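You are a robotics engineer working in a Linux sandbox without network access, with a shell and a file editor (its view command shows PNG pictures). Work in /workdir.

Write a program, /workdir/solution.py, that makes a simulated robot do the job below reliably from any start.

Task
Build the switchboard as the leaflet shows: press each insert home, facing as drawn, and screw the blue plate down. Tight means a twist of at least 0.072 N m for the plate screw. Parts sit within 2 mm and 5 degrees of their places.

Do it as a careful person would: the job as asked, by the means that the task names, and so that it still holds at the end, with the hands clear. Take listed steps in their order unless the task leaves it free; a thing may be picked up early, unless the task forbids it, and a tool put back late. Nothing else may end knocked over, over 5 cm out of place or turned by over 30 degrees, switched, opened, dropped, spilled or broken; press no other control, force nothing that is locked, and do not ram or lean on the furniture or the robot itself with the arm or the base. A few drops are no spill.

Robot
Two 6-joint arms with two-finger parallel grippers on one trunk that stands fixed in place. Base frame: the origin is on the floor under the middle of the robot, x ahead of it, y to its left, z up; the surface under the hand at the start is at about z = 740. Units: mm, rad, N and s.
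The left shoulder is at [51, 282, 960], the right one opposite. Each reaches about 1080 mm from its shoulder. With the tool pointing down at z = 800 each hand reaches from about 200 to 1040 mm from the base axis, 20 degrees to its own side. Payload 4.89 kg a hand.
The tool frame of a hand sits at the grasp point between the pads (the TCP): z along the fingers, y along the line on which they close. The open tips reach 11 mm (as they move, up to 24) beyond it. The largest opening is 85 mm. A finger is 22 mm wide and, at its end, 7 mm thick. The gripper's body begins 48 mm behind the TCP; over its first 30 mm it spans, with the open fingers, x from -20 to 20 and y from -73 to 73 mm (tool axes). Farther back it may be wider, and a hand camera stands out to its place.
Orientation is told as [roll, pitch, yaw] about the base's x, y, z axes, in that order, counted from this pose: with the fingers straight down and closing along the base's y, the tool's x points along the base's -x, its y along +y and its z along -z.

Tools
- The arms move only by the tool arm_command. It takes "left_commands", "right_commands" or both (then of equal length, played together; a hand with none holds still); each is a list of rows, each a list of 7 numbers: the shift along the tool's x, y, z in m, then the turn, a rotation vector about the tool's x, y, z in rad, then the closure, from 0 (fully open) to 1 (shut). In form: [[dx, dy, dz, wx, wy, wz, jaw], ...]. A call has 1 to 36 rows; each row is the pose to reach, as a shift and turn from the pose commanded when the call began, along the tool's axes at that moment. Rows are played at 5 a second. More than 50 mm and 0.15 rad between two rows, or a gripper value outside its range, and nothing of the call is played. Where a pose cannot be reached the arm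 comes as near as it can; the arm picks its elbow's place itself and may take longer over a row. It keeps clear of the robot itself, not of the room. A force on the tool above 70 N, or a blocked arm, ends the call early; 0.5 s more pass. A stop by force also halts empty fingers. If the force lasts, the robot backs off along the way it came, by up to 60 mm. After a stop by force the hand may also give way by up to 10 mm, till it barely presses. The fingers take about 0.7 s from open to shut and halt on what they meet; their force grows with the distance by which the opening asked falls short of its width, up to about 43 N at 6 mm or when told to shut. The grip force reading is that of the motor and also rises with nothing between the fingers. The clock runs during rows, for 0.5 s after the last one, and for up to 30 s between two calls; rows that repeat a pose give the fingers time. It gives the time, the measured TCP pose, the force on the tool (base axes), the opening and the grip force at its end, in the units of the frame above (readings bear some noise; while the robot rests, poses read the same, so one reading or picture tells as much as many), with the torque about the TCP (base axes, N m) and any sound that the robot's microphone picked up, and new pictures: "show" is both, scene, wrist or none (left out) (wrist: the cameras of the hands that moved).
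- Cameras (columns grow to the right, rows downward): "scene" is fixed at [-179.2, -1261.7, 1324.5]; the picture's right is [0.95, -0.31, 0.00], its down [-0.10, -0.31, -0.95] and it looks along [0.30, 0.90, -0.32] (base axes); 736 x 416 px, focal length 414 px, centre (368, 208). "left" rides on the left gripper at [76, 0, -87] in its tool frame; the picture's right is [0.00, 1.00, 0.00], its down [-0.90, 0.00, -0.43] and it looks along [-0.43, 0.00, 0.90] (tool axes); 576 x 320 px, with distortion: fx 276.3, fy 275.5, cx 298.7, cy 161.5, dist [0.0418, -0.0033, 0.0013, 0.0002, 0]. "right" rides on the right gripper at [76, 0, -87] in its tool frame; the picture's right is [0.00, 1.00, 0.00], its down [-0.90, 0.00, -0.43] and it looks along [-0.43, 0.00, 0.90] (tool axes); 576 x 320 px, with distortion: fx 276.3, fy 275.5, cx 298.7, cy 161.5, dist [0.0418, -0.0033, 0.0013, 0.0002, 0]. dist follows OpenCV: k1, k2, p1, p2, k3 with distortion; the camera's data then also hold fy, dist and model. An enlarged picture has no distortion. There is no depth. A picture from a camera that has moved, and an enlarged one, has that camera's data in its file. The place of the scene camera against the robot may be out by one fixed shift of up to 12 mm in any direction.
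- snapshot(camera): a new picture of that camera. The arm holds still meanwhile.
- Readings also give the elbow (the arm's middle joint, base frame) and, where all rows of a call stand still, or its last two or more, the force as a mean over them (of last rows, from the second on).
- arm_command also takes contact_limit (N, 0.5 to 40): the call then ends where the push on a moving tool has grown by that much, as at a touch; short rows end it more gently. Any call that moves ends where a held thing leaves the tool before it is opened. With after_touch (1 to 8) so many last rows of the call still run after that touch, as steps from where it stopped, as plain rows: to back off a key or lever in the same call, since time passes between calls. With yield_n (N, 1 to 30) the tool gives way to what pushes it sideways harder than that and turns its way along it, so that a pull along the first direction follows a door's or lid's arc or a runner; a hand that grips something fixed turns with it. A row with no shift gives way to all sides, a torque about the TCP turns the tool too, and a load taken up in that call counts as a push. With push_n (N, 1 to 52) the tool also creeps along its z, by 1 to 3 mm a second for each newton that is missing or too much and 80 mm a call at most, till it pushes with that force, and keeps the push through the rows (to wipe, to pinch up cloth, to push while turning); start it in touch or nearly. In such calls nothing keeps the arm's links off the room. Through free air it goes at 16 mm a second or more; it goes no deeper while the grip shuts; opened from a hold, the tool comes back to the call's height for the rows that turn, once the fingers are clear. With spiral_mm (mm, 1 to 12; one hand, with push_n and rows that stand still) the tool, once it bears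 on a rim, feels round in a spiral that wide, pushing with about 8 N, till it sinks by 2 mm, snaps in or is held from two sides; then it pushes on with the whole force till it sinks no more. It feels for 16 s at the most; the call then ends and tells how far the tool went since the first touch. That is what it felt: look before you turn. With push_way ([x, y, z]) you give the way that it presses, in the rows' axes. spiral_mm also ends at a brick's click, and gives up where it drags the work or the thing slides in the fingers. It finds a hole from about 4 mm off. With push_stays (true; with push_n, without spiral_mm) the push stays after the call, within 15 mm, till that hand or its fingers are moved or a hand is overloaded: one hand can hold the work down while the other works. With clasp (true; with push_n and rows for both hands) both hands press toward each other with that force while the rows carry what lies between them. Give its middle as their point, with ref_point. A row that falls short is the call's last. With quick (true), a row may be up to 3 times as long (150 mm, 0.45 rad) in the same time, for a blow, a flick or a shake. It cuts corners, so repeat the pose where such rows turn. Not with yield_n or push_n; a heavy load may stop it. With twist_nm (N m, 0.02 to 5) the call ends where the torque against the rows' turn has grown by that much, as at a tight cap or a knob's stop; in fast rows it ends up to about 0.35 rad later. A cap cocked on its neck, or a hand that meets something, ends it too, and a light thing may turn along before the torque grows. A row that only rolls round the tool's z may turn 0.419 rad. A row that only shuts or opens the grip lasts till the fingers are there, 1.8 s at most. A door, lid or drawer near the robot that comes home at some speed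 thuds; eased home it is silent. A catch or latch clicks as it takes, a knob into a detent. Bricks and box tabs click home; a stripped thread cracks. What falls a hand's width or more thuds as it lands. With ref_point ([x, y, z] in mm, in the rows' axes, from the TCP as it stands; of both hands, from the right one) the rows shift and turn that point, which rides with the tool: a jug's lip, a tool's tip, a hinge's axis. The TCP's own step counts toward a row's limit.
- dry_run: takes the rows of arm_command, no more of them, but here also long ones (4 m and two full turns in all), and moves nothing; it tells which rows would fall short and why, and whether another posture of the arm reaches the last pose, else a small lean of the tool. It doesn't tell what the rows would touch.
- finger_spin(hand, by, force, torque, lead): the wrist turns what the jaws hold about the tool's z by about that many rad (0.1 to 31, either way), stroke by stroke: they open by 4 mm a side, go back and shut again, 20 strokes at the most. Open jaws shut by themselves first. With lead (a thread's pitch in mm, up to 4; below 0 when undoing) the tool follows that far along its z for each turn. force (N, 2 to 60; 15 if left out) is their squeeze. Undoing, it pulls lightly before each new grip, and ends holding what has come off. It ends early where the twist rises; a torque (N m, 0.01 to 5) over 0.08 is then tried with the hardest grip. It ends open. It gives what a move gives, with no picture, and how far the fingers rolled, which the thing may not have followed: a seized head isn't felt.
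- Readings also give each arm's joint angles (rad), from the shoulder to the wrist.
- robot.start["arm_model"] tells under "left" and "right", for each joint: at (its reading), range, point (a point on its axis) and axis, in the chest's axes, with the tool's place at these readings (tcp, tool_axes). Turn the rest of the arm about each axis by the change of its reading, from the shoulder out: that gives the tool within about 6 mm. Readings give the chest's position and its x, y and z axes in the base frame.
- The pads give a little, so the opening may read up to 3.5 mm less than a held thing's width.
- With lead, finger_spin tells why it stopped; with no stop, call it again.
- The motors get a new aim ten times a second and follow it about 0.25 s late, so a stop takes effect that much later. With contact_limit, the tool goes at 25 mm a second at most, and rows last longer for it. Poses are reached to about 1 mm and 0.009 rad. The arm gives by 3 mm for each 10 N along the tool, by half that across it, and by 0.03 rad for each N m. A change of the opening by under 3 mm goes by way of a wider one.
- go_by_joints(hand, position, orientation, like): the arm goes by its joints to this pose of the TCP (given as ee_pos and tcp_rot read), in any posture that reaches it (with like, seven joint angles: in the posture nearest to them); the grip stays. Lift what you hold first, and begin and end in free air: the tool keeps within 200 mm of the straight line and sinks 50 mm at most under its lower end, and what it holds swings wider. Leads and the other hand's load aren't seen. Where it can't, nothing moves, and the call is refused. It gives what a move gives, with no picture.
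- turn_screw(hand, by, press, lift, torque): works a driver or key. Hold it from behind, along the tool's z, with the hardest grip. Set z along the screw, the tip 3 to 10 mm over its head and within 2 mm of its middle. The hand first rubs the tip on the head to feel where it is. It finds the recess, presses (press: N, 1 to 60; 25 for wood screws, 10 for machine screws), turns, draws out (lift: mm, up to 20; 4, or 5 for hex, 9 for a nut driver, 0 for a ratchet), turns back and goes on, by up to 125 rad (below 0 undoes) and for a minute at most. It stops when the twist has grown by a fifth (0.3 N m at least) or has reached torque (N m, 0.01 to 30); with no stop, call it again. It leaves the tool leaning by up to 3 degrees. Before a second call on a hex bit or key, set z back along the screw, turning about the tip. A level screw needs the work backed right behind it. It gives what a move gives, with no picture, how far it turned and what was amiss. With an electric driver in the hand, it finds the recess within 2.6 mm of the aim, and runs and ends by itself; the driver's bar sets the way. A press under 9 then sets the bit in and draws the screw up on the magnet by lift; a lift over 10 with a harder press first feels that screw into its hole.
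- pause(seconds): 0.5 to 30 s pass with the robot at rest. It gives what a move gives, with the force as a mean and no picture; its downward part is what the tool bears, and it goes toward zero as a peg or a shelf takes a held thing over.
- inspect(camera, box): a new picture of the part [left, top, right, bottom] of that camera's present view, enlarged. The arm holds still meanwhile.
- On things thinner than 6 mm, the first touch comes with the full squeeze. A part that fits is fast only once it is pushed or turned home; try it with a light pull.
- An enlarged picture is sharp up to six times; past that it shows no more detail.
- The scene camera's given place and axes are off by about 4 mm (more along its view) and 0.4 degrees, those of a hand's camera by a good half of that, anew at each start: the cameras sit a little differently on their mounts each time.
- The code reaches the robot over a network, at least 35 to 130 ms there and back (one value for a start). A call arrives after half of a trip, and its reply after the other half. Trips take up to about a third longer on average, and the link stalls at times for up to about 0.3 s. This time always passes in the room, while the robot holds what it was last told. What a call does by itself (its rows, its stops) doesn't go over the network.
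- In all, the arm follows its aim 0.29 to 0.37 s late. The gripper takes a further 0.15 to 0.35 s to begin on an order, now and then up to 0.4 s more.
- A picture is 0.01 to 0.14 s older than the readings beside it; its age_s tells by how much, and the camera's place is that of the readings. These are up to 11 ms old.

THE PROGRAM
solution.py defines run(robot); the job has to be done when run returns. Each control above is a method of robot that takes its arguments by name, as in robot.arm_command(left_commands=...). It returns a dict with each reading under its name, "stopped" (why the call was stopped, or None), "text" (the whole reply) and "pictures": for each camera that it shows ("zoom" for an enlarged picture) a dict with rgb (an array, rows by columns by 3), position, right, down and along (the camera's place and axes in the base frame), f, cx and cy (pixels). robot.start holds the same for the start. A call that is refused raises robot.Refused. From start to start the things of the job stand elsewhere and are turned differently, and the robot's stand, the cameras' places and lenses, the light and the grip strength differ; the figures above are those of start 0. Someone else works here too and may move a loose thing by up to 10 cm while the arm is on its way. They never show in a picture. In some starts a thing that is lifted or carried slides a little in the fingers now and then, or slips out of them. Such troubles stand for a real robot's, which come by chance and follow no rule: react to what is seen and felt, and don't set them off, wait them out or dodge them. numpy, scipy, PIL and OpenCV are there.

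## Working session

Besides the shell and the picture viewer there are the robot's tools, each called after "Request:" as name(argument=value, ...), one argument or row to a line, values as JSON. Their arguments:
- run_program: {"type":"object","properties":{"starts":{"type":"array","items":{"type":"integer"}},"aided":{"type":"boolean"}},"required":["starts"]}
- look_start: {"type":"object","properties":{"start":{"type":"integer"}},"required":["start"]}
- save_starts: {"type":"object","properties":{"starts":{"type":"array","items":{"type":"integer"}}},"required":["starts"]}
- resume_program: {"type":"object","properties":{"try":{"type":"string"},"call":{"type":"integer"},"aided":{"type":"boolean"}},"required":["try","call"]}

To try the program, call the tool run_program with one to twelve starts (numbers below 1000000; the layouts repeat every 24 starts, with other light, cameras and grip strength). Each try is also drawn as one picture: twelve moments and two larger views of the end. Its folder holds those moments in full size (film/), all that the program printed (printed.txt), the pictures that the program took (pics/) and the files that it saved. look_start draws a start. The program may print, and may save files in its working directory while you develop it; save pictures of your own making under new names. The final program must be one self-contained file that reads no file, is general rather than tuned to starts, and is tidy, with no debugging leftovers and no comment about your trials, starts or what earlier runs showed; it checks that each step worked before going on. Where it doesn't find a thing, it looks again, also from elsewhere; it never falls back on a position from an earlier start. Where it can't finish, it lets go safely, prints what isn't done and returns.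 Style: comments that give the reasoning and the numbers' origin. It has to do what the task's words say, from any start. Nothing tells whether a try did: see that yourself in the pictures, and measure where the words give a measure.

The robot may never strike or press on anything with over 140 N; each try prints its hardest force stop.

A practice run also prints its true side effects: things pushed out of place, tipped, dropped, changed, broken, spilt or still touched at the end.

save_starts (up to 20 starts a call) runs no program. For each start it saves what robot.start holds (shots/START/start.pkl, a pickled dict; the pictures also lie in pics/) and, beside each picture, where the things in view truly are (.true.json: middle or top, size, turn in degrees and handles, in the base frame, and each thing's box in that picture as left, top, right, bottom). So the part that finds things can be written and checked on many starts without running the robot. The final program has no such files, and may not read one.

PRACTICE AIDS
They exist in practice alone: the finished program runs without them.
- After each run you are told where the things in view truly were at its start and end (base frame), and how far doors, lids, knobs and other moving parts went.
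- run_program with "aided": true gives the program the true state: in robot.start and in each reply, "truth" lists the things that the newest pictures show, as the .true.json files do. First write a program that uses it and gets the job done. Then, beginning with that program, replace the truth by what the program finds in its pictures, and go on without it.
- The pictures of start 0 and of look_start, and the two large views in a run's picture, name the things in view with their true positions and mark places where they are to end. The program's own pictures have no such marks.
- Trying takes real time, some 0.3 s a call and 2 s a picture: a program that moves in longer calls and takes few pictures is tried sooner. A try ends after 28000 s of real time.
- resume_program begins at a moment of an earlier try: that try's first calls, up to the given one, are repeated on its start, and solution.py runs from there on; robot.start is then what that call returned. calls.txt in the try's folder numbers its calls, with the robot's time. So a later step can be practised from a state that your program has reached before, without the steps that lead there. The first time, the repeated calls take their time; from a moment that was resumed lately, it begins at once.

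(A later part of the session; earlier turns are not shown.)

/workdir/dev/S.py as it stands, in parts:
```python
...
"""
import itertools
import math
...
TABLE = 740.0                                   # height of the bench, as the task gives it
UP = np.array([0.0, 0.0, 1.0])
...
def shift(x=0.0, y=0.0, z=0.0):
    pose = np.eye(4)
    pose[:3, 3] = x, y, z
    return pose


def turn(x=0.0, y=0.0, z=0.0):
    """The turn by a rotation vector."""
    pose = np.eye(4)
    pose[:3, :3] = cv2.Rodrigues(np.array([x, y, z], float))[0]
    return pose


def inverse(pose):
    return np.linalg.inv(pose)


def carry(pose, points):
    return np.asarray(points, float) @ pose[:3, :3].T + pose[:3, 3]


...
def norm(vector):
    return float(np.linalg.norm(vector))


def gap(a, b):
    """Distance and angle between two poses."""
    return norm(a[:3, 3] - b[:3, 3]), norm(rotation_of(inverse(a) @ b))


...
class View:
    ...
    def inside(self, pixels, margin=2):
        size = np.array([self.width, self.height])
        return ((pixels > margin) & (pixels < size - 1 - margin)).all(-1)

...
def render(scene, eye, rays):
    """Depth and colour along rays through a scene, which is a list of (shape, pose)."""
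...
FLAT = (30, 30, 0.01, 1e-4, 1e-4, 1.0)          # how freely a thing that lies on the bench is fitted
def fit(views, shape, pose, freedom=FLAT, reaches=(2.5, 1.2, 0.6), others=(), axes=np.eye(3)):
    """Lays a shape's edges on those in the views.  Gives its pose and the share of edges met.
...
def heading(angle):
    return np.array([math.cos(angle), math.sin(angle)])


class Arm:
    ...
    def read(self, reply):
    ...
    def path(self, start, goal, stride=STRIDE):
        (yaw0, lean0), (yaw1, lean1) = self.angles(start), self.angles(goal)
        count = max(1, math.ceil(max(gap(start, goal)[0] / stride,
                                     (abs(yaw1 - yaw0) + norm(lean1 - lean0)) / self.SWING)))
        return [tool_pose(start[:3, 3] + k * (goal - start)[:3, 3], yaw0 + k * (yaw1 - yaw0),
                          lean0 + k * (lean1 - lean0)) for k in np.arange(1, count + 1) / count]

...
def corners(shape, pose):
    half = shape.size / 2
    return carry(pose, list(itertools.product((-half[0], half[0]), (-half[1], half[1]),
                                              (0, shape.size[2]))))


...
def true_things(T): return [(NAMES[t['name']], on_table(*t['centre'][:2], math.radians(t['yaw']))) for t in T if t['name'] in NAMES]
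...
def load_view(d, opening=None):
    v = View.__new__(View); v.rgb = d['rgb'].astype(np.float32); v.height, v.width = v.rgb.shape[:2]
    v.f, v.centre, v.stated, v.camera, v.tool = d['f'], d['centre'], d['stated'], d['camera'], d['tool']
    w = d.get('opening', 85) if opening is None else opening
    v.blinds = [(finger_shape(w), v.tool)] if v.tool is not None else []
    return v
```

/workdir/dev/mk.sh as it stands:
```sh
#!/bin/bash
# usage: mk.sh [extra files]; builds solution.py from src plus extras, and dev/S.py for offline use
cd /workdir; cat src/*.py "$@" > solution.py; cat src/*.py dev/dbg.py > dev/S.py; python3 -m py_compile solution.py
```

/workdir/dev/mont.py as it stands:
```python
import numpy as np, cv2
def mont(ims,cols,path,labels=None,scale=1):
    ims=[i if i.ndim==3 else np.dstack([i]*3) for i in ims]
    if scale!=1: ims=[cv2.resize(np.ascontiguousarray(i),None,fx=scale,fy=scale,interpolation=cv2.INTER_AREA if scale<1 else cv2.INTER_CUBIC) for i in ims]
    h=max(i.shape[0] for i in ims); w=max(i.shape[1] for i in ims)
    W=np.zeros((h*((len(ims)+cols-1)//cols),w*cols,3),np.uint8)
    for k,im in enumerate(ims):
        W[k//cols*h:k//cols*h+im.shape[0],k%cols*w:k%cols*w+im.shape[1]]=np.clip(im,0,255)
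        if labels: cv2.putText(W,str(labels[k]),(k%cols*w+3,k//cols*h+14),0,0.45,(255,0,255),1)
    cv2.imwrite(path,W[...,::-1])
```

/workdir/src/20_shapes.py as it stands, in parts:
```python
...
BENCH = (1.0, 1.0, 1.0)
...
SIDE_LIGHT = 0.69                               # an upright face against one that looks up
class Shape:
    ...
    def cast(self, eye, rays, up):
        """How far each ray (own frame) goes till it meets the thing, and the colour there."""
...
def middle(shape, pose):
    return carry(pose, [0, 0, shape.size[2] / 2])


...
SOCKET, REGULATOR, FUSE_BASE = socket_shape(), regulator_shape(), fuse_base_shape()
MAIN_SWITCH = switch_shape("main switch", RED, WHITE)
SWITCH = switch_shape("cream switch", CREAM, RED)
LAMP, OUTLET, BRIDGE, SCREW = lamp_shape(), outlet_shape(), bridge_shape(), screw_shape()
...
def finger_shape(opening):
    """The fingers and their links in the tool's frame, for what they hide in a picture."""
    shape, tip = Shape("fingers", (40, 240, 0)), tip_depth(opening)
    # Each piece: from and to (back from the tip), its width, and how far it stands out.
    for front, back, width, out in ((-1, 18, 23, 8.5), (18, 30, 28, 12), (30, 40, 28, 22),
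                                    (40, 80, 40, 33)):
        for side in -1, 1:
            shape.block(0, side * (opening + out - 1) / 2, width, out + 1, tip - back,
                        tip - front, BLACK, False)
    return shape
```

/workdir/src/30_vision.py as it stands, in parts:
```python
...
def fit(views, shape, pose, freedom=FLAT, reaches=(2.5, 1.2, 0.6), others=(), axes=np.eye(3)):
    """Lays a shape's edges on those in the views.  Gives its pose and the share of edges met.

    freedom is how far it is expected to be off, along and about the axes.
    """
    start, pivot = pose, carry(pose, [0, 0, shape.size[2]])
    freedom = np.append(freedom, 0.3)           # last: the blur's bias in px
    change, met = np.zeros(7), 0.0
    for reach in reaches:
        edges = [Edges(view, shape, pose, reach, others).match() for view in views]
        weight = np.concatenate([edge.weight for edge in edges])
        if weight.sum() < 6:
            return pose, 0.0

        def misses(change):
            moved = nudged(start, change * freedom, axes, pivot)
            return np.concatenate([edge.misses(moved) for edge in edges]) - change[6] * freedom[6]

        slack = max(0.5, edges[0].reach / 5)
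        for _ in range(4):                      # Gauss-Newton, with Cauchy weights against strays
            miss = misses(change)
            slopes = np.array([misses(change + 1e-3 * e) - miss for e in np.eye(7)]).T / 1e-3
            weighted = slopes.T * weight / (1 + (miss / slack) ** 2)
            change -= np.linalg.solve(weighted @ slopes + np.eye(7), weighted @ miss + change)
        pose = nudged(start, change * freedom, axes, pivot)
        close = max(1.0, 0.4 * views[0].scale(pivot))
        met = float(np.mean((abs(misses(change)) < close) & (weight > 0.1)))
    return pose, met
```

View /workdir/v/a.png

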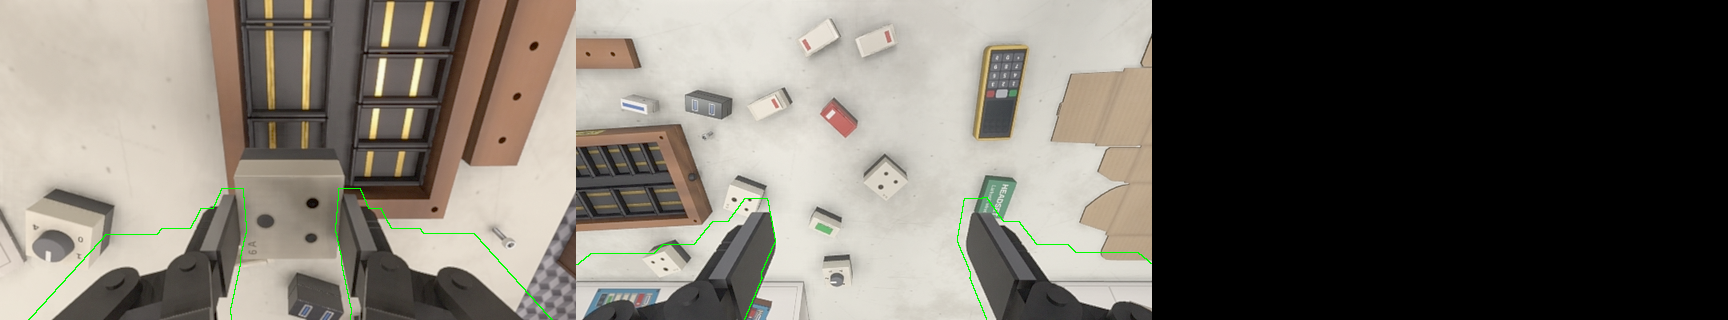

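```bash
cd /workdir && python3 - <<'E'
p='src/20_shapes.py'; s=open(p).read()
s=s.replace('''((-1, 18, 23, 8.5), (18, 30, 28, 12), (30, 40, 28, 22),
                                    (40, 80, 40, 33)):''','''((-0.5, 20, 23, 8), (20, 38, 24, 15), (38, 55, 28, 31),
                                    (55, 80, 40, 33)):''')
open(p,'w').write(s)
E
cat > src/35_search.py <<'E'


# ----------------------------------------------------------------------------------- search

def bench_colour(rgb):
    """The bare bench's colour at each pixel: the smoothed mean of the bright, plain pixels."""
    small = cv2.resize(rgb, None, fx=0.25, fy=0.25, interpolation=cv2.INTER_AREA)
    light = small.min(2)
    field = np.median(small[light >= 0.7 * np.percentile(light, 90)], 0)
    for spread in 0.3, 0.2:
        ratio = np.log((small + 1) / (field + 1))
        plain = (abs(ratio.mean(2)) < spread) & (np.ptp(ratio, axis=2) < 0.08)
        weight = plain.astype(np.float32)
        field = ((cv2.GaussianBlur(small * weight[..., None], (0, 0), 12) + 0.01 * field)
                 / (cv2.GaussianBlur(weight, (0, 0), 12)[..., None] + 0.01))
    return cv2.resize(field.astype(np.float32), rgb.shape[1::-1]) + 1


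def tones(colours):
    """Colours in units where 1 is a plain difference: 35 % in brightness, or 15 % in hue."""
    logs = np.log(np.asarray(colours, np.float32) + 0.15)
    light = logs.mean(-1, keepdims=True)
    return (logs - light) / 0.15 + light / 0.6


def mismatch(a, b):
    """From 0 for like tones up to 1, so that no odd pixel outweighs the others."""
    difference = a - b
    square = np.einsum("...k,...k", difference, difference)
    return square / (1 + square)


class Evidence:
    """What a view shows beyond the things whose places are known."""

    def __init__(self, view, scene):
        self.view, self.eye = view, view.camera[:3, 3]
        self.scene = list(scene) + view.blinds
        self.rays = view.rays(np.mgrid[:view.height, :view.width][::-1].reshape(2, -1).T)
        self.rays = self.rays.reshape(view.height, view.width, 3)
        self.tone = tones(view.rgb / bench_colour(view.rgb))
        depth, colour = render(self.scene, self.eye, self.rays[::2, ::2].reshape(-1, 3))
        half = self.rays[::2, ::2].shape[:2]
        depth, colour = (np.repeat(np.repeat(layer.reshape(*half, -1), 2, 0), 2, 1)
                         [:view.height, :view.width].astype(np.float32) for layer in (depth, colour))
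        self.depth = np.minimum(depth[..., 0], 1e4)
        # A known thing may be a little off, so each pixel takes the best match in its vicinity.
        known = tones(cv2.GaussianBlur(colour, (0, 0), 1.0))
        self.odd = np.min([mismatch(self.tone, np.roll(known, step, (0, 1)))
                           for step in itertools.product((-2, 0, 2), repeat=2)], 0)
        self.layers = np.dstack([self.tone, self.odd])

    def at(self, layer, pixels, outside=0.0):
        pixels = pixels.astype(np.float32)
        return cv2.remap(layer, pixels, None, cv2.INTER_LINEAR, borderValue=outside)


@functools.lru_cache(None)
def samples(shape):
    """Patches of a shape's surface: places, normals, areas, and tones when level and upright."""
    step = math.sqrt(shape.size @ np.roll(shape.size, 1)) / 11          # about 240 patches
    centre, rows = shape.size * UP / 2, []
    for axis, side in itertools.product(range(3), (-1, 1)):
        normal, u, v = np.roll(np.diag(shape.size), -axis, 0)
        normal = side * normal / shape.size[axis]
        nu, nv = (max(2, round(norm(edge) / step)) for edge in (u, v))
        i, j = np.mgrid[:3 * nu, :3 * nv].reshape(2, nu, 3, nv, 3).transpose(0, 1, 3, 2, 4)
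        aims = centre + np.outer((i + 0.5) / 3 / nu - 0.5, u) + np.outer((j + 0.5) / 3 / nv - 0.5, v)
        eye = centre + 1e5 * normal
        rays = (aims - eye) / np.linalg.norm(aims - eye, axis=1)[:, None]
        depth, colour = shape.cast(eye, rays, normal)
        hit = np.isfinite(depth)
        places = (eye + rays * np.where(hit, depth, 0)[:, None]).reshape(-1, 9, 3)
        for place, shade, met in zip(places, colour.reshape(-1, 9, 3), hit.reshape(-1, 9)):
            if met[4] and met.sum() > 4:
                shade = shade[met].mean(0)
                rows.append([*place[4], *normal, *tones(shade), *tones(shade * SIDE_LIGHT),
                             norm(u) * norm(v) / nu / nv * met.mean()])
    return np.split(np.array(rows, np.float32), [3, 6, 9, 12], 1)


@functools.lru_cache(None)
def halo(shape):
    """Points just off each edge of a shape's box, with the normals of the faces that meet there."""
    rows, centre = [], shape.size * UP / 2
    for axis, a, b in itertools.product(range(3), (-1, 1), (-1, 1)):
        along, u, v = np.roll(np.eye(3), -axis, 0)
        for share in -0.375, -0.125, 0.125, 0.375:
            point = centre + shape.size * (share * along + (a * u + b * v) / 2) + 4 * (a * u + b * v)
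            rows.append([*point, *(a * u), *(b * v), shape.size[axis]])
    return np.split(np.array(rows, np.float32), [3, 6, 9], 1)


def gains(evidence, shape, poses):
    """For many poses: the mm2 of picture that the shape would explain there, less the odd
    picture right around it, as a mean over the views."""
    points, normals, level, upright, area = samples(shape)
    ring, first, second, ring_area = halo(shape)
    places, count = np.vstack([points, ring]), len(points)
    total, seen = np.zeros(len(poses)), np.zeros(len(poses))
    centres = poses[:, :3] @ np.append(shape.size * UP / 2, 1)
    for item in evidence:
        view = item.view
        shown = np.flatnonzero(view.inside(view.pixels(centres)))
        if not len(shown):
            continue
        local = (inverse(view.camera) @ poses[shown]).astype(np.float32)
        spots = places @ local[:, :3, :3].transpose(0, 2, 1) + local[:, None, :3, 3]
        pixels = view.centre + view.f * spots[..., :2] / np.maximum(spots[..., 2:], 1)
        layers = item.at(item.layers, pixels)
        sight = item.eye - centres[shown]
        distance = np.linalg.norm(sight, axis=1)[:, None]
        sight = np.einsum("nk,nkj->nj", sight / distance, poses[shown, :3, :3]).astype(np.float32)
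        free = item.at(item.depth, pixels) > np.sqrt(np.einsum("npk,npk->np", spots, spots)) - 6
        rise = np.clip(poses[shown, 2, :3].astype(np.float32) @ normals.T, 0, 1)[..., None]
        better = layers[:, :count, 3] - mismatch(layers[:, :count, :3],
                                                 upright + rise * (level - upright))
        weight = np.maximum(sight @ normals.T, 0) * area.T
        outline = ((sight @ first.T) * (sight @ second.T) < 0) * ring_area.T
        total[shown] += ((better * weight * free[:, :count]).sum(1)
                         - 0.5 * (layers[:, count:, 3] * outline * free[:, count:]).sum(1))
        seen[shown] += (weight * free[:, :count]).sum(1) / weight.sum(1)
    return total / (seen + 0.5)


def likeness(evidence, shape, pose):
    """Draws the shape into the views.  Gives the mm2 that it explains, and their share of all
    that is odd there, in the views or in the drawing: near 1 if it is right, 0 or less if not."""
    gained, odd, seen = 0.0, 1e-9, 0.0
    for item in evidence:
        view, centre = item.view, middle(shape, pose)
        if not view.inside(view.pixels(centre)):
            continue
        scale, box = view.scale(centre), view.pixels(corners(shape, pose))
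        ring = max(2, round(4 * scale))
        left, top = np.maximum(box.min(0) - ring - 2, 0).astype(int)
        right, bottom = (box.max(0) + ring + 3).astype(int)
        window = np.s_[top:bottom, left:right]
        size, rays = item.odd[window].shape, item.rays[window].reshape(-1, 3)
        before, colour = render(item.scene, item.eye, rays)
        depth, shade = render([(shape, pose)], item.eye, rays)
        shown = depth < before + 2
        shown &= np.isfinite(depth)
        colours = [colour, np.where(shown[:, None], shade, colour)]
        old, new = (tones(cv2.GaussianBlur(c.reshape(*size, 3), (0, 0), 1.0)) for c in colours)
        near = cv2.dilate(shown.reshape(size).astype(np.uint8), np.ones((2 * ring + 1,) * 2)) > 0
        tone, change = item.tone[window], mismatch(old, new)
        was = mismatch(tone, old)
        gained += (was - mismatch(tone, new))[near].sum() / scale ** 2
        odd += np.maximum(change, np.minimum(was, item.odd[window]))[near].sum() / scale ** 2
        seen += shown.sum() / max(np.isfinite(depth).sum(), 1)
    return gained / (seen + 0.5), gained / odd


def odd_spots(evidence, centre, radius, height=8.0):
    """Points of a 4 mm grid on the bench where the views show something unexplained."""
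    grid = np.mgrid[-radius:radius:4.0, -radius:radius:4.0].transpose(1, 2, 0) + centre[:2]
    points = np.dstack([grid, np.full(grid.shape[:2], TABLE + height)])
    odd, seen = np.zeros(grid.shape[:2]), np.zeros(grid.shape[:2])
    for item in evidence:
        pixels = item.view.pixels(points)
        free = item.at(item.depth, pixels) > np.linalg.norm(points - item.eye, axis=2) - 45
        odd += free * item.at(cv2.dilate(item.odd, np.ones((3, 3))), pixels)
        seen += free
    keep = (odd > 0.3 * seen) & (np.linalg.norm(grid - centre[:2], axis=2) < radius)
    return grid[keep]


def spread_out(points, spacing):
    """One of the points for each cell of a grid."""
    return points[np.unique(np.floor(points / spacing), axis=0, return_index=True)[1]]


def breed(evidence, shape, poses, keep, loose, chance):
    """Improves a crowd of guessed poses: the best ones, no two alike, are varied ever less.

    loose lets them tilt and rise as well, as a thing does that lies on others.
    """
    size = shape.size.max()
    centre = shift(z=shape.size[2] / 2)
    for round_, vary in enumerate((1, 0.7, 0.5, 0.35, 0.25, 0.15, 0.1) * (1 + loose) + (0,)):
        score = gains(evidence, shape, poses)
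        order = np.argsort(-score)
        poses, score = poses[order] @ centre, score[order]
        count = max(keep, round(8 * keep * 0.65 ** round_))
        best, rest = [], np.arange(len(poses))
        while len(rest) and len(best) < count:
            best.append(rest[0])
            apart = np.linalg.norm(poses[rest, :3, 3] - poses[rest[0], :3, 3], axis=1) > size / 3
            if round_ < 3 + 4 * loose:
                apart |= np.einsum("nij,ij->n", poses[rest, :3, :3], poses[rest[0], :3, :3]) < 2.4
            rest = rest[apart]
        if not vary:
            return poses[best] @ inverse(centre)
        poses = np.repeat(poses[best], 24 * (1 + loose), 0)
        noise = vary * chance.normal(size=(len(poses), 6)) * [1, 1, loose, loose, loose, 1]
        noise[::24 * (1 + loose)] = 0
        poses[:, :3, 3] += noise[:, :3] * size / 8
        poses[:, :3, :3] = Rotation.from_rotvec(0.3 * noise[:, 3:]).as_matrix() @ poses[:, :3, :3]
        poses = poses @ inverse(centre)


def resting(shape, toppled):
    """The ways that a shape can rest on a level face, with its middle over the origin."""
    if not toppled:
        return [np.eye(4)]
    if shape is SCREW:                          # on the rims of its head and its tip
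        return [shift(z=3.9) @ turn(y=math.pi / 2 - 0.15) @ shift(z=-shape.size[2] / 2)]
    quarter = math.pi / 2
    turns = [turn(y=quarter), turn(y=2 * quarter), turn(x=quarter)]
    turns += [turn(y=-quarter), turn(x=-quarter)] * (shape.facings == 1)
    return [shift(z=abs(way[2, :3]) @ shape.size / 2) @ way @ shift(z=-shape.size[2] / 2)
            for way in turns]


def guesses(shape, spots, ways, level, chance, each=60):
    """Random poses of a shape that would cover some of the spots."""
    size = shape.size.max()
    spots = np.repeat(spread_out(spots, size / 2.5), each, 0)
    spots = spots[chance.permutation(len(spots))[:30000]]
    poses = np.tile(np.eye(4), (len(spots), 1, 1))
    poses[:, :3, :3] = Rotation.from_rotvec(
        np.outer(chance.uniform(-math.pi, math.pi, len(spots)), UP)).as_matrix()
    poses[:, :2, 3] = spots + chance.normal(size=spots.shape) * size / 5
    poses[:, 2, 3] = level
    return poses @ np.array(ways)[chance.integers(len(ways), size=len(spots))]


def twins(shape, pose):
    """The pose, and those in which the shape has the same outline but other marks."""
    if shape is SCREW or shape.facings == 2:
        return [pose]
    count = 4 if shape.size[0] == shape.size[1] else 2
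    return [pose @ turn(z=2 * math.pi * k / count) for k in range(count)]
E
python3 - <<'E'
p='/workdir/src/10_basics.py'; s=open(p).read()
s=s.replace('import itertools','import functools\nimport itertools'); open(p,'w').write(s)
E
dev/mk.sh; cat >> dev/dbg.py <<'E'
def truth_of(s):
    import json
    return true_things(json.load(open('/workdir/shots/%d/pics/000_left.true.json'%(s%24)))['things'])
E
dev/mk.sh; cat > dev/t8.py <<'E'
import sys; sys.path.insert(0,'dev')
from S import *
from mont import mont
for s in map(int,sys.argv[1:]):
    L=pickle.load(open('runs/019_start%s/log.pkl'%s,'rb')); T=truth_of(s); print(s,len(T))
    base=T[0][1]; t0=time.time()
    ev=[Evidence(load_view(d),T[:2]) for n,d in L if n=='whole']; print('ev',time.time()-t0)
    spots=odd_spots(ev,base[:2,3]+[30,110],520); spots=spots[abs(spots[:,0]-base[0,3]-50)<330]; print(len(spots)); rng=np.random.default_rng(0)
    for sh in SOCKET,REGULATOR,FUSE_BASE,MAIN_SWITCH,SWITCH,LAMP,OUTLET,BRIDGE,SCREW:
        t0=time.time(); n=sum(t[0] is sh for t in T)
        G=guesses(sh,spots,resting(sh,False),TABLE,rng,20); P=breed(ev,sh,G,n+5,False,rng); t1=time.time(); out=[]
        for p in P:
            (g,q),p=max([(likeness(ev,sh,x),x) for x in twins(sh,p)],key=lambda r:r[0][0])
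            t=min(T,key=lambda t:gap(t[1],p)[0]); d,a=gap(t[1],p)
            out.append((q,'%s%.0f/%.2f%s'%('*' if t[0] is sh and d<10 else '',g,q,'(%.0f,%.0f)'%(d,math.degrees(a)) if t[0] is sh and d<10 else '['+t[0].name[:6]+']' if d<20 else '')))
        print(sh.name[:8],len(G),round(t1-t0,1),round(time.time()-t1,1),' '.join(o[1] for o in sorted(out)[::-1]))
E
export OMP_NUM_THREADS=1; python3 dev/t8.py 0 > /tmp/o1 & python3 dev/t8.py 20 >/tmp/o2; wait; cat /tmp/o1 /tmp/o2
```

```text
0 16
ev 2.559659719467163
10431
socket 18400 6.6 0.3 491/0.39[regula] 0/0.00 0/0.00 0/0.00 0/0.00 0/0.00 0/0.00 0/0.00
regulato 18400 6.4 0.5 *721/0.58(0,0) 146/0.07 0/0.00 0/0.00 0/0.00 0/0.00
fuse bas 18400 6.0 0.3 *432/0.46(1,1) 292/0.35[socket] 319/0.31[regula] 278/0.31[pilot ] 208/0.22[regula] 241/0.19[chargi]
main swi 18400 5.1 0.1 *838/0.58(1,1) 0/0.00 0/0.00 0/0.00 0/0.00 0/0.00
cream sw 18400 6.0 0.3 348/0.44[socket] 314/0.32[regula] 287/0.30[fuse b] 233/0.17 180/0.13 0/0.00 0/0.00 0/0.00
pilot la 18400 5.0 0.0 0/0.00 0/0.00 0/0.00 0/0.00 0/0.00 0/0.00
charging 18400 4.4 0.1 *726/0.54(1,0) 710/0.48 616/0.43 527/0.35 560/0.32 386/0.22
fuse bri 30000 10.1 0.0 76/0.15 61/0.11 0/0.00 0/0.00 0/0.00 0/0.00
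screw 30000 7.7 0.1 39/0.17 31/0.14 0/0.00 0/0.00 0/0.00 0/0.00 0/0.00
20 16
ev 2.521470308303833
10238
socket 18160 6.6 0.3 *589/0.53(1,0) 0/0.00 0/0.00 0/0.00 0/0.00 0/0.00 0/0.00 0/0.00
regulato 18160 6.8 0.6 *726/0.50(1,1) 213/0.11 133/0.11[chargi] 222/0.10 0/0.00 0/0.00
fuse bas 18160 6.7 0.1 *344/0.53(2,180) 142/0.26 216/0.26[cream ] 175/0.22 179/0.22 282/0.18
main swi 18160 4.8 0.1 *863/0.56(1,1) 293/0.19[main s] 0/0.00 0/0.00 0/0.00 0/0.00
cream sw 18160 5.7 0.2 221/0.15 245/0.15 227/0.14 0/0.00 0/0.00 0/0.00 0/0.00 0/0.00
pilot la 18160 6.4 0.1 *397/0.54(0,2) 233/0.14 195/0.12 0/0.00 0/0.00 0/0.00
charging 18160 6.1 0.1 765/0.44 769/0.42 *526/0.42(1,1) 590/0.33 580/0.33 548/0.30
fuse bri 30000 11.8 0.2 *136/0.36(1,180) 79/0.27 161/0.26 158/0.26 165/0.26 154/0.24
screw 30000 7.1 0.1 47/0.21 51/0.21 49/0.21 43/0.20 45/0.20 31/0.15 25/0.12
```

```bash
cd /workdir && python3 - <<'E'
p='src/35_search.py'; s=open(p).read()
a=s.index('@functools.lru_cache(None)\ndef halo'); b=s.index('def likeness')
s=s[:a]+'''def scan(evidence, shape, way, low, high, count):
    """Tries a shape, resting that way, at every place and heading between low and high.

    A pose scores the mm2 of picture that the shape's patches explain, less what is odd right
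    around it.  Patches of one height, tone and side share a map.  Gives the best poses.
    """
    step = min(shape.size.max() / 16, 6.0)
    pad = math.ceil(norm(shape.size) / 2 / step) + 4
    grid = np.mgrid[low[0] - pad * step:high[0] + pad * step:step,
                    low[1] - pad * step:high[1] + pad * step:step].transpose(1, 2, 0)
    points, normals, level, upright, area = samples(shape)
    points, normals = carry(way, points), normals @ way[:3, :3].T
    patches = np.c_[points, normals, np.where(normals[:, 2:] > 0.5, level, upright), area]
    box = corners(shape, way)
    half, ring = box.max(0)[:2] + 5, []
    for side, share in itertools.product(np.r_[np.eye(2), -np.eye(2)], (-0.6, -0.2, 0.2, 0.6)):
        # The ring shows in front of the thing's foot and behind its top.
        place = half * (side + share * side[::-1])
        for z, facing in (box[:, 2].min(), side), (box[:, 2].max(), -side):
            ring.append([*place, z, *facing, 0, 99, 99, 99, -abs(half @ side[::-1]) * 3])
    patches = np.vstack([patches[patches[:, 5] > -0.5], ring])
    kinds, kind = np.unique(np.round(np.c_[patches[:, 2] / 2.5 / step, patches[:, 6:9] / 0.7,
                                           patches[:, 5]]), axis=0, return_inverse=True)
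    kind = kind.ravel()
    sides = np.array([[*heading(k * math.pi / 4), 0] for k in range(8)], np.float32)
    maps = np.zeros((len(kinds), 8, *grid.shape[:2]), np.float32)
    seen = np.zeros(grid.shape[:2], np.float32)
    for item in evidence:
        shown = item.view.inside(item.view.pixels(np.dstack([grid, seen * 0 + way[2, 3]])), -30)
        if not shown.any():
            continue
        rows, columns = (np.flatnonzero(shown.any(axis)) for axis in (1, 0))
        window = np.s_[rows[0]:rows[-1] + 1, columns[0]:columns[-1] + 1]
        spots = np.dstack([grid[window], seen[window] * 0 + box[:, 2].mean()])
        distance = np.linalg.norm(item.eye - spots, axis=2)
        sight = ((item.eye - spots) / distance[..., None]).astype(np.float32)
        free = item.at(item.depth, item.view.pixels(spots)) > distance - shape.size[2] / 2 - 6
        seen[window] += free
        weights = np.maximum(sight @ sides.T, 0).transpose(2, 0, 1)
        for index in range(len(kinds)):
            patch = patches[kind == index].mean(0).astype(np.float32)
            spots[..., 2] = patch[2]
            layers = item.at(item.layers, item.view.pixels(spots))
            better = layers[..., 3] - (mismatch(layers[..., :3], patch[6:9]) if patch[9] > 0 else 0)
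            if patch[5] > 0.5:
                maps[index, 0][window] += better * free * sight[..., 2]
            else:
                maps[index][(slice(None), *window)] += better * free * weights
    inner = np.array(grid.shape[:2]) - 2 * pad
    yaws = np.arange(0, 2 * math.pi / shape.facings, math.pi / 18 if shape.size[0] < 99 else 0.08)
    if shape is SCREW and way[2, 2] > 0.9:
        yaws = yaws[:1]
    scores = np.zeros((len(yaws), *inner), np.float32)
    for score, yaw in zip(scores, yaws):
        cells = np.rint(carry(turn(z=yaw), patches[:, :3])[:, :2] / step).astype(int) + pad
        side = np.rint((np.arctan2(patches[:, 4], patches[:, 3]) + yaw) * 4 / math.pi) % 8
        for (i, j), index, k, weight in zip(cells.clip(0, 2 * pad), kind,
                                            np.where(patches[:, 5] > 0.5, 0, side), patches[:, 9]):
            score += float(weight) * maps[index, int(k), i:i + inner[0], j:j + inner[1]]
    best, poses = scores.max(0) / (seen[pad:-pad, pad:-pad] + 0.5), []
    while len(poses) < count and best.max() > 0:
        i, j = np.unravel_index(best.argmax(), best.shape)
        poses.append(shift(*grid[i + pad, j + pad]) @ turn(z=yaws[scores[:, i, j].argmax()]) @ way)
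        cv2.circle(best, (int(j), int(i)), round(0.5 * shape.size.max() / step), 0, -1)
    return poses


def gains(evidence, shape, poses):
    """For many poses: the mm2 of picture that the shape's patches would explain."""
    points, normals, level, upright, area = samples(shape)
    total = np.zeros(len(poses))
    for item in evidence:
        local = (inverse(item.view.camera) @ poses).astype(np.float32)
        spots = points @ local[:, :3, :3].transpose(0, 2, 1) + local[:, None, :3, 3]
        pixels = item.view.centre + item.view.f * spots[..., :2] / np.maximum(spots[..., 2:], 1)
        layers = item.at(item.layers, pixels)
        distance = np.sqrt(np.einsum("npk,npk->np", spots, spots))
        sight = np.einsum("nk,nkj->nj", -spots[:, 0] / distance[:, :1], local[:, :3, :3])
        weight = np.maximum(sight @ normals.T, 0) * (item.at(item.depth, pixels) > distance - 4)
        rise = np.clip(poses[:, 2, :3].astype(np.float32) @ normals.T, 0, 1)[..., None]
        better = layers[..., 3] - mismatch(layers[..., :3], upright + rise * (level - upright))
        total += (better * weight) @ area[:, 0]
    return total


'''+s[b:]
open(p,'w').write(s)
E
dev/mk.sh; cat > dev/t8.py <<'E'
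import sys; sys.path.insert(0,'dev')
from S import *
from mont import mont
for s in map(int,sys.argv[2:]):
    L=pickle.load(open('runs/019_start%s/log.pkl'%s,'rb')); T=truth_of(s); print(s,len(T))
    base=T[0][1]; t0=time.time()
    ev=[Evidence(load_view(d),T[:2]) for n,d in L if n==sys.argv[1]]; print('ev',time.time()-t0)
    for sh in SOCKET,REGULATOR,FUSE_BASE,MAIN_SWITCH,SWITCH,LAMP,OUTLET,BRIDGE,SCREW:
        t0=time.time(); n=4 if sh is SCREW else sum(t[0] is sh for t in T)
        P=scan(ev,sh,shift(z=TABLE),base[:2,3]-[280,330],base[:2,3]+[380,540],n+4); t1=time.time(); out=[]
        for p in P:
            (g,q),p=max([(likeness(ev,sh,x),x) for x in twins(sh,p)],key=lambda r:r[0][0])
            t=min(T,key=lambda t:gap(t[1],p)[0]); d,a=gap(t[1],p)
            out.append((q,'%s%.0f/%.2f%s'%('*' if t[0] is sh and d<10 else '',g,q,'(%.0f,%.0f)'%(d,math.degrees(a)) if t[0] is sh and d<10 else '['+t[0].name[:6]+']' if d<25 else '')))
        print(sh.name[:8],round(t1-t0,1),round(time.time()-t1,1),' '.join(o[1] for o in out))
E
export OMP_NUM_THREADS=1; python3 dev/t8.py whole 0 > /tmp/o1 & python3 dev/t8.py whole 20 >/tmp/o2; wait; cat /tmp/o1 /tmp/o2
```

```text
0 16
ev 1.9676251411437988
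socket 1.8 1.5 *347/0.43(2,3) 384/0.29[regula] *267/0.24(2,9) *285/0.28(1,5) 263/0.21[fuse b] 89/0.07[pilot ]
regulato 2.1 0.5 *582/0.44(2,5) 180/0.09 84/0.09[socket] 173/0.08 136/0.06
fuse bas 1.5 0.1 *408/0.43(0,180) 238/0.19[chargi] 207/0.22[regula] 231/0.28[socket] 180/0.18
main swi 1.6 0.0 *717/0.48(2,4)
cream sw 2.0 0.5 268/0.28[fuse b] 324/0.41[socket] 258/0.26[regula] 215/0.27[socket] *138/0.21(5,9) 148/0.11[main s] *237/0.39(1,3)
pilot la 1.5 0.1 *284/0.29(1,170) 190/0.18[fuse b] 143/0.11[chargi] 102/0.07[main s]
charging 1.6 0.1 *700/0.51(2,176) 525/0.29 0/0.00 174/0.13 308/0.17
fuse bri 2.6 0.0 *109/0.26(1,175) 106/0.17
screw 5.3 0.0 
20 16
ev 1.888911485671997
socket 1.8 1.0 *424/0.37(2,11) *480/0.41(1,0) *415/0.35(3,4) 392/0.26[regula] 79/0.09[pilot ]
regulato 2.2 0.4 *623/0.42(2,4) 136/0.11[chargi]
fuse bas 1.6 0.1 0/0.00 190/0.21[socket] 0/0.00 0/0.00 *191/0.28(2,159)
main swi 2.0 0.0 *772/0.49(3,0)
cream sw 2.0 0.4 *356/0.47(0,5) 260/0.31[socket] *219/0.39(1,1) 163/0.23[pilot ] *207/0.43(2,8) 218/0.25[socket] 223/0.24[socket]
pilot la 1.6 0.0 *363/0.49(1,4) 63/0.05[chargi]
charging 1.4 0.1 *510/0.40(1,176) 298/0.19 0/0.00
fuse bri 3.0 0.2 *127/0.33(1,1) 78/0.19 163/0.27 163/0.27 50/0.09
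screw 5.2 0.1 43/0.21 30/0.18[chargi] 34/0.22[chargi] 34/0.19[chargi] 24/0.14[chargi] 29/0.15 33/0.20[chargi]
```

```bash
cd /workdir && python3 - <<'E'
p='src/35_search.py'; s=open(p).read()
a=s.index('@functools.lru_cache(None)\ndef samples'); b=s.index('def scan')
s=s[:a]+'''@functools.lru_cache(None)
def samples(shape):
    """Patches of a shape's surface: places, normals, tones when level and upright, and areas."""
    step = math.sqrt(shape.size @ np.roll(shape.size, 1)) / 18          # about 650 patches
    centre, rows = shape.size * UP / 2, []
    for axis, side in itertools.product(range(3), (-1, 1)):
        normal, u, v = np.roll(np.diag(shape.size), -axis, 0)
        normal = side * normal / shape.size[axis]
        counts = np.array([max(2, round(norm(edge) / step)) for edge in (u, v)])
        shares = (np.array(list(np.ndindex(*counts))) + 0.5) / counts - 0.5
        eye = centre + 1e5 * normal
        rays = (centre + shares @ [u, v] - eye) / 1e5
        depths, colours = shape.cast(eye, rays, normal)
        rows += [[*(eye + ray * depth), *normal, *tones(colour), *tones(colour * SIDE_LIGHT),
                  norm(u) * norm(v) / counts.prod()]
                 for ray, depth, colour in zip(rays, depths, colours) if depth < np.inf]
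    return np.split(np.array(rows, np.float32), [3, 6, 9, 12], 1)


'''+s[b:]
open(p,'w').write(s)
E
dev/mk.sh; sed -i 's/for x in twins(sh,p)\],key=lambda r:r\[0\]\[0\])/for x in twins(sh,fit([e.view for e in ev if e.view.inside(e.view.pixels(p[:3,3]))],sh,p,FLAT if sh is not SCREW else (9,9,.01,1e-4,1e-4,1e-4),(4,2))[0])],key=lambda r:r[0][0])/' dev/t8.py
python3 - <<'E'
p='/workdir/src/30_vision.py'; s=open(p).read()
s=s.replace('''        weight = np.concatenate([edge.weight for edge in edges])
        if weight.sum() < 6:''','''        weight = np.concatenate([[]] + [edge.weight for edge in edges])
        if weight.sum() < 6:''');open(p,'w').write(s)
E
dev/mk.sh;export OMP_NUM_THREADS=1; python3 dev/t8.py whole 0 20 > /tmp/o1 & python3 dev/t8.py survey 0 20 >/tmp/o2; wait; cat /tmp/o1 /tmp/o2
```

```text
0 16
ev 1.8925881385803223
socket 2.6 1.3 *344/0.42(0,0) 481/0.38[regula] *479/0.45(0,0) *365/0.37(1,1)
regulato 2.8 0.5 *726/0.58(0,0) 177/0.08 173/0.09
fuse bas 1.7 0.5 *430/0.45(1,180) 244/0.19[chargi] 195/0.18 292/0.35[socket] 182/0.18
main swi 2.8 0.1 *838/0.58(1,1)
cream sw 2.7 1.2 287/0.30[fuse b] 337/0.42[socket] 307/0.31[regula] 171/0.12[main s] 250/0.31[socket] 244/0.27[pilot ] *295/0.47(2,0)
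pilot la 2.0 0.4 *439/0.47(1,179) 208/0.20[fuse b] 121/0.09[main s]
charging 1.8 0.3 *729/0.54(1,180) 563/0.31 132/0.11 182/0.12 196/0.15
fuse bri 3.8 0.2 *114/0.27(1,178) 101/0.16
screw 5.6 0.0 
20 16
ev 1.8516361713409424
socket 2.5 1.7 *451/0.38(1,0) *467/0.41(1,0) *581/0.52(1,1) 460/0.32[regula]
regulato 2.8 0.6 *720/0.50(1,0) 149/0.12[chargi]
fuse bas 2.2 0.4 0/0.00 0/0.00 *356/0.54(0,179) 170/0.15[chargi] 250/0.28[socket]
main swi 3.1 0.1 *882/0.58(1,0)
cream sw 2.8 0.9 *389/0.52(0,0) 299/0.36[socket] 194/0.27[pilot ] 196/0.13[main s] 225/0.26[socket] *223/0.39(1,0) 208/0.22[socket]
pilot la 2.0 0.1 *384/0.52(1,1)
charging 1.9 0.1 *541/0.43(2,180) 324/0.20
fuse bri 3.8 0.4 *135/0.36(1,1) 78/0.19 156/0.25 51/0.09
screw 4.9 0.4 43/0.21 29/0.18[chargi] 33/0.20[chargi] 35/0.20[chargi] 27/0.17[chargi] 34/0.21
0 16
ev 7.2950239181518555
socket 3.0 3.1 *412/0.48(1,0) 421/0.33[regula] *430/0.37(1,0) *329/0.32(1,0)
regulato 2.9 1.5 *687/0.55(1,0) 184/0.18[socket] 141/0.06 146/0.07
fuse bas 2.4 0.7 *417/0.42(0,180) 0/0.00 0/0.00 211/0.17[chargi] 0/0.00
main swi 3.5 0.2 *689/0.54(2,1)
cream sw 3.3 2.0 260/0.26[fuse b] 228/0.35[socket] 266/0.26[regula] 236/0.27[socket] *144/0.32(2,0) *233/0.37(2,1) 154/0.13[main s]
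pilot la 2.5 0.5 *411/0.43(1,180) 202/0.19[fuse b]
charging 2.4 0.5 *593/0.43(1,180) 390/0.28 118/0.09 179/0.12 161/0.13
fuse bri 4.9 0.2 *103/0.24(1,178)
screw 6.7 0.1 29/0.16 21/0.17
20 16
ev 7.167967319488525
socket 3.1 3.0 *392/0.33(1,0) *383/0.33(1,0) *502/0.41(1,1) 312/0.23[regula]
regulato 3.2 1.3 *591/0.44(1,0) 64/0.06[chargi]
fuse bas 2.1 0.6 0/0.00 173/0.18[socket] 177/0.19[cream ] 0/0.00 *319/0.46(0,179)
main swi 3.3 0.2 *807/0.53(1,1)
cream sw 3.4 1.5 *345/0.43(1,0) 313/0.32[socket] *184/0.32(1,0) 172/0.19[socket] 188/0.13[main s] 184/0.24[pilot ] 183/0.21[socket]
pilot la 2.5 0.3 *377/0.48(1,1) 123/0.08[main s]
charging 2.5 0.2 393/0.25 *290/0.29(2,179)
fuse bri 4.2 0.4 *132/0.31(1,0) 35/0.06 25/0.05
screw 5.9 0.5 37/0.17 30/0.18[chargi] 29/0.18[chargi] 33/0.23[chargi] 37/0.21[chargi] 24/0.16 19/0.13[pilot ] 14/0.10[cream ]
```

```bash
cd /workdir && python3 - <<'E'
p='src/35_search.py'; s=open(p).read()
a=s.index('def mismatch'); b=s.index('class Evidence')
s=s[:a]+'''def mismatch(seen, meant):
    """From 0 for like tones up to 1, so that no odd pixel outweighs the others.  Blur and glare
    pale a strong colour, so it may be off by 0.4 of its own distance from the bench's."""
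    off, strength = seen - meant, meant - PLAIN
    square = np.einsum("...k,...k", off, off)
    return square / (square + 1 + 0.16 * np.einsum("...k,...k", strength, strength))


PLAIN = tones(BENCH)


'''+s[b:]
s=s.replace('''        known = tones(cv2.GaussianBlur(colour, (0, 0), 1.0))
        self.odd = np.min([mismatch(self.tone, np.roll(known, step, (0, 1)))
                           for step in itertools.product((-2, 0, 2), repeat=2)], 0)
''','''        # It may also lie in a soft shadow.
        colour = cv2.GaussianBlur(colour, (0, 0), 1.0)
        shaded = tones(0.8 * colour)
        self.odd = np.min([mismatch(self.tone, tones(colour))]
                          + [mismatch(self.tone, np.roll(shaded, step, (0, 1)))
                             for step in ((0, 0), (2, 0), (-2, 0), (0, 2), (0, -2))], 0)
''')
s=s.replace('''    return np.split(np.array(rows, np.float32), [3, 6, 9, 12], 1)
''','''    rows = np.array(rows, np.float32)
    # Small marks tell the shapes apart, so a rare colour counts for more.
    _, colour, count = np.unique(rows[:, 6:9], axis=0, return_inverse=True, return_counts=True)
    rows[:, 12] *= np.minimum(np.sqrt(count.max() / count), 4)[colour.ravel()]
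    return np.split(rows, [3, 6, 9, 12], 1)
''')
a=s.index('def likeness'); b=s.index('def odd_spots')
s=s[:a]+'''def likeness(evidence, shape, pose):
    """Draws the shape into the views.  Gives the mm2 that it explains, and a grade: the share
    that is found of its worst-found colour, or of all that is odd there if that is less."""
    found, meant, areas = (collections.Counter() for _ in range(3))
    odd = 1e-9
    for item in evidence:
        view, centre = item.view, middle(shape, pose)
        if not view.inside(view.pixels(centre)):
            continue
        scale, box = view.scale(centre), view.pixels(corners(shape, pose))
        ring = max(2, round(4 * scale))
        left, top = np.maximum(box.min(0) - ring - 2, 0).astype(int)
        right, bottom = (box.max(0) + ring + 3).astype(int)
        window = np.s_[top:bottom, left:right]
        size, rays = item.odd[window].shape, item.rays[window].reshape(-1, 3)
        before, colour = render(item.scene, item.eye, rays)
        depth, shade = render([(shape, pose)], item.eye, rays)
        shown = np.isfinite(depth) & (depth < before + 2)
        old, new = (tones(cv2.GaussianBlur(layer.reshape(*size, 3), (0, 0), 1.0)).reshape(-1, 3)
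                    for layer in (colour, np.where(shown[:, None], shade, colour)))
        near = cv2.dilate(shown.reshape(size).astype(np.uint8), np.ones((2 * ring + 1,) * 2))
        was, change = item.odd[window].ravel(), mismatch(new, old)
        better = was - mismatch(item.tone[window].reshape(-1, 3), new)
        odd += np.maximum(change * shown, was) @ near.ravel() / scale ** 2
        key = np.rint(shade * 20) @ [1, 32, 1024]
        for kind in np.unique(key[shown]):
            part = shown & (key == kind)
            found[kind] += better[part].sum() / scale ** 2
            meant[kind] += change[part].sum() / scale ** 2
            areas[kind] += part.sum() / scale ** 2
    total = sum(found.values())
    grades = [found[kind] / meant[kind] for kind in found
              if meant[kind] > max(0.6 * areas[kind], 0.04 * sum(meant.values()))]
    return total, min(grades + [2 * total / odd])


'''+s[b:]
open(p,'w').write(s)
p='/workdir/src/10_basics.py'; s=open(p).read()
s=s.replace('import functools','import collections\nimport functools'); open(p,'w').write(s)
E
dev/mk.sh;export OMP_NUM_THREADS=1; python3 dev/t8.py whole 0 20 > /tmp/o1 & python3 dev/t8.py survey 0 20 >/tmp/o2; wait; cat /tmp/o1 /tmp/o2
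```

```text
0 16
ev 2.3321170806884766
socket 2.8 1.5 *414/0.12(0,0) *1578/0.17(0,0) 1236/-0.00[regula] *1229/0.30(1,1)
regulato 3.1 0.8 *2691/0.59(0,0) 221/0.09 -9/-0.16 -300/-0.17[chargi] -20/-0.01
fuse bas 1.8 0.6 *1226/0.53(1,180) 358/0.20[chargi] 431/0.19[main s] 181/0.11 -1/-0.00
main swi 3.2 0.5 *3393/0.77(1,1) 1290/0.18 1248/0.16 1288/0.16 845/0.23
cream sw 3.0 1.0 533/0.24[main s] 688/-0.60[socket] *604/0.68(1,1) -67/-0.04[main s] *653/0.61(2,0) *233/0.61(1,1) 466/-0.38[fuse b]
pilot la 1.8 0.4 *1938/0.63(1,180) 381/-0.07[main s] 184/0.03
charging 1.7 0.4 1581/0.52 *2415/0.57(1,180) 676/0.18 401/0.14 605/0.01[main s]
fuse bri 4.2 0.3 67/0.10 91/0.06 61/0.05 98/0.07 92/0.07
screw 5.2 0.4 89/0.30 94/0.26 41/0.20 95/0.31 44/0.20 39/0.19 43/0.20 40/0.19
20 16
ev 2.225987195968628
socket 2.5 1.1 *1753/0.13(1,0) *1865/0.06(1,1) *1524/0.14(1,0)
regulato 2.8 0.7 *2263/0.46(1,0) -195/-0.44 -257/-0.21[chargi]
fuse bas 1.7 0.3 392/0.17[main s] 89/0.09[chargi] *396/0.62(0,180) 86/0.04
main swi 2.7 0.5 *3285/0.67(1,0) 1440/0.20 1255/0.20 1053/0.14 799/0.16
cream sw 2.8 0.6 511/0.22[main s] *891/0.30(0,0) *471/0.20(1,0) 1075/-0.72[socket] 256/-0.31[pilot ]
pilot la 1.8 0.1 *777/0.67(1,1) 350/-0.04[main s]
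charging 1.7 0.4 *1114/0.37(2,180) 803/0.06 520/0.02[main s] 258/0.04 344/0.10
fuse bri 4.2 0.0 
screw 5.6 0.4 76/0.21 33/0.21[chargi] 49/0.28 37/0.19 41/0.22[chargi] 41/0.20 35/0.18 34/0.17
0 16
ev 9.536146640777588
socket 3.2 3.5 *606/0.47(1,0) *1548/0.28(1,0) *1311/0.40(1,0) 1254/0.04[regula]
regulato 3.8 1.9 *2791/0.64(1,0) 238/0.12 -97/-0.05 -311/-0.17[chargi] -149/-0.38
fuse bas 2.2 0.7 *1358/0.58(0,180) 374/0.20[chargi] 469/0.23[main s] -13/-0.01 124/0.11
main swi 3.8 0.8 *2963/0.75(2,1) 1266/0.15 1178/0.15 1257/0.16 1022/0.12
cream sw 3.7 1.3 458/0.23[main s] 315/-0.84[socket] *247/0.62(2,0) *314/0.35(2,9) *637/0.64(2,1) 524/-0.40[fuse b] -334/-0.26[main s]
pilot la 2.7 0.3 *1998/0.63(1,180) 442/-0.07[main s]
charging 2.1 0.5 *2196/0.52(1,180) 1230/0.51 570/0.14 0/0.00 393/0.16
fuse bri 4.8 0.4 57/0.08 51/0.07 63/0.07 123/0.09 93/0.07
screw 6.2 0.5 113/0.36 70/0.25 123/0.38 115/0.36 55/0.23 47/0.21 129/0.40 52/0.22
20 16
ev 8.193660736083984
socket 3.2 2.7 *1723/0.21(1,0) *1832/0.19(1,0) *1409/0.24(0,0)
regulato 3.5 1.9 *2562/0.56(1,0) -178/-0.83 -369/-0.27[chargi] -160/-0.46
fuse bas 2.2 0.5 420/0.18[main s] *433/0.63(0,180) 81/0.09 91/0.12 -51/-0.05[chargi]
main swi 3.3 0.8 *3263/0.58(1,1) 1188/0.16 1195/0.17 775/0.23 860/0.18
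cream sw 2.8 1.5 *864/0.37(1,0) 591/0.26[main s] *489/0.34(1,0) 1097/-0.68[socket] 746/-0.72[socket] 281/-0.51[pilot ] *385/0.40(1,1)
pilot la 2.3 0.2 *824/0.74(1,1) 400/-0.04[main s]
charging 2.3 0.4 788/0.07 *909/0.23(2,179) 0/0.00 520/0.02[main s] 343/0.10
fuse bri 4.3 0.3 *201/0.23(1,0) 136/0.08
screw 6.3 0.5 92/0.24 57/0.20 46/0.25[chargi] 47/0.30[chargi] 46/0.22 45/0.19 58/0.27 55/0.28
```

```bash
cd /workdir && cat > dev/t9.py <<'E'
import sys; sys.path.insert(0,'dev')
from S import *
from mont import mont
ims=[]
for s in 0,20,19:
    L=pickle.load(open('runs/019_start%s/log.pkl'%s,'rb')); T=truth_of(s)
    V=[load_view(d) for n,d in L if n=='survey']; seen=set()
    for sh,p in T[2:]:
        if sh not in (SOCKET,BRIDGE,SWITCH,SCREW,OUTLET,FUSE_BASE) or sh in seen: continue
        seen.add(sh)
        vs=[v for v in V if v.inside(v.pixels(p[:3,3]),45)]
        p=fit(vs,sh,p,FLAT if sh is not SCREW else (9,9,.01,1e-4,1e-4,1e-4),(2,1))[0]
        for v in (vs+vs)[:2]:
            c=v.pixels(middle(sh,p)); r=int(sh.size.max()*0.8*v.scale(p[:3,3]))
            g=np.mgrid[-r:r,-r:r][::-1].reshape(2,-1).T+c.round()
            N=v.rgb/bench_colour(v.rgb); im=cv2.remap(N,g.reshape(2*r,2*r,2).astype(np.float32),None,cv2.INTER_LINEAR)
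            col=render([(sh,p)],v.camera[:3,3],v.rays(g))[1].reshape(2*r,2*r,3)
            ims+=[cv2.resize(im*200,(140,140),interpolation=cv2.INTER_CUBIC),cv2.resize(cv2.GaussianBlur(col,(0,0),1)*200,(140,140),interpolation=cv2.INTER_CUBIC)]
mont(ims,12,'v/a.png')
E
python3 dev/t9.py
```

```text
(no output)
```

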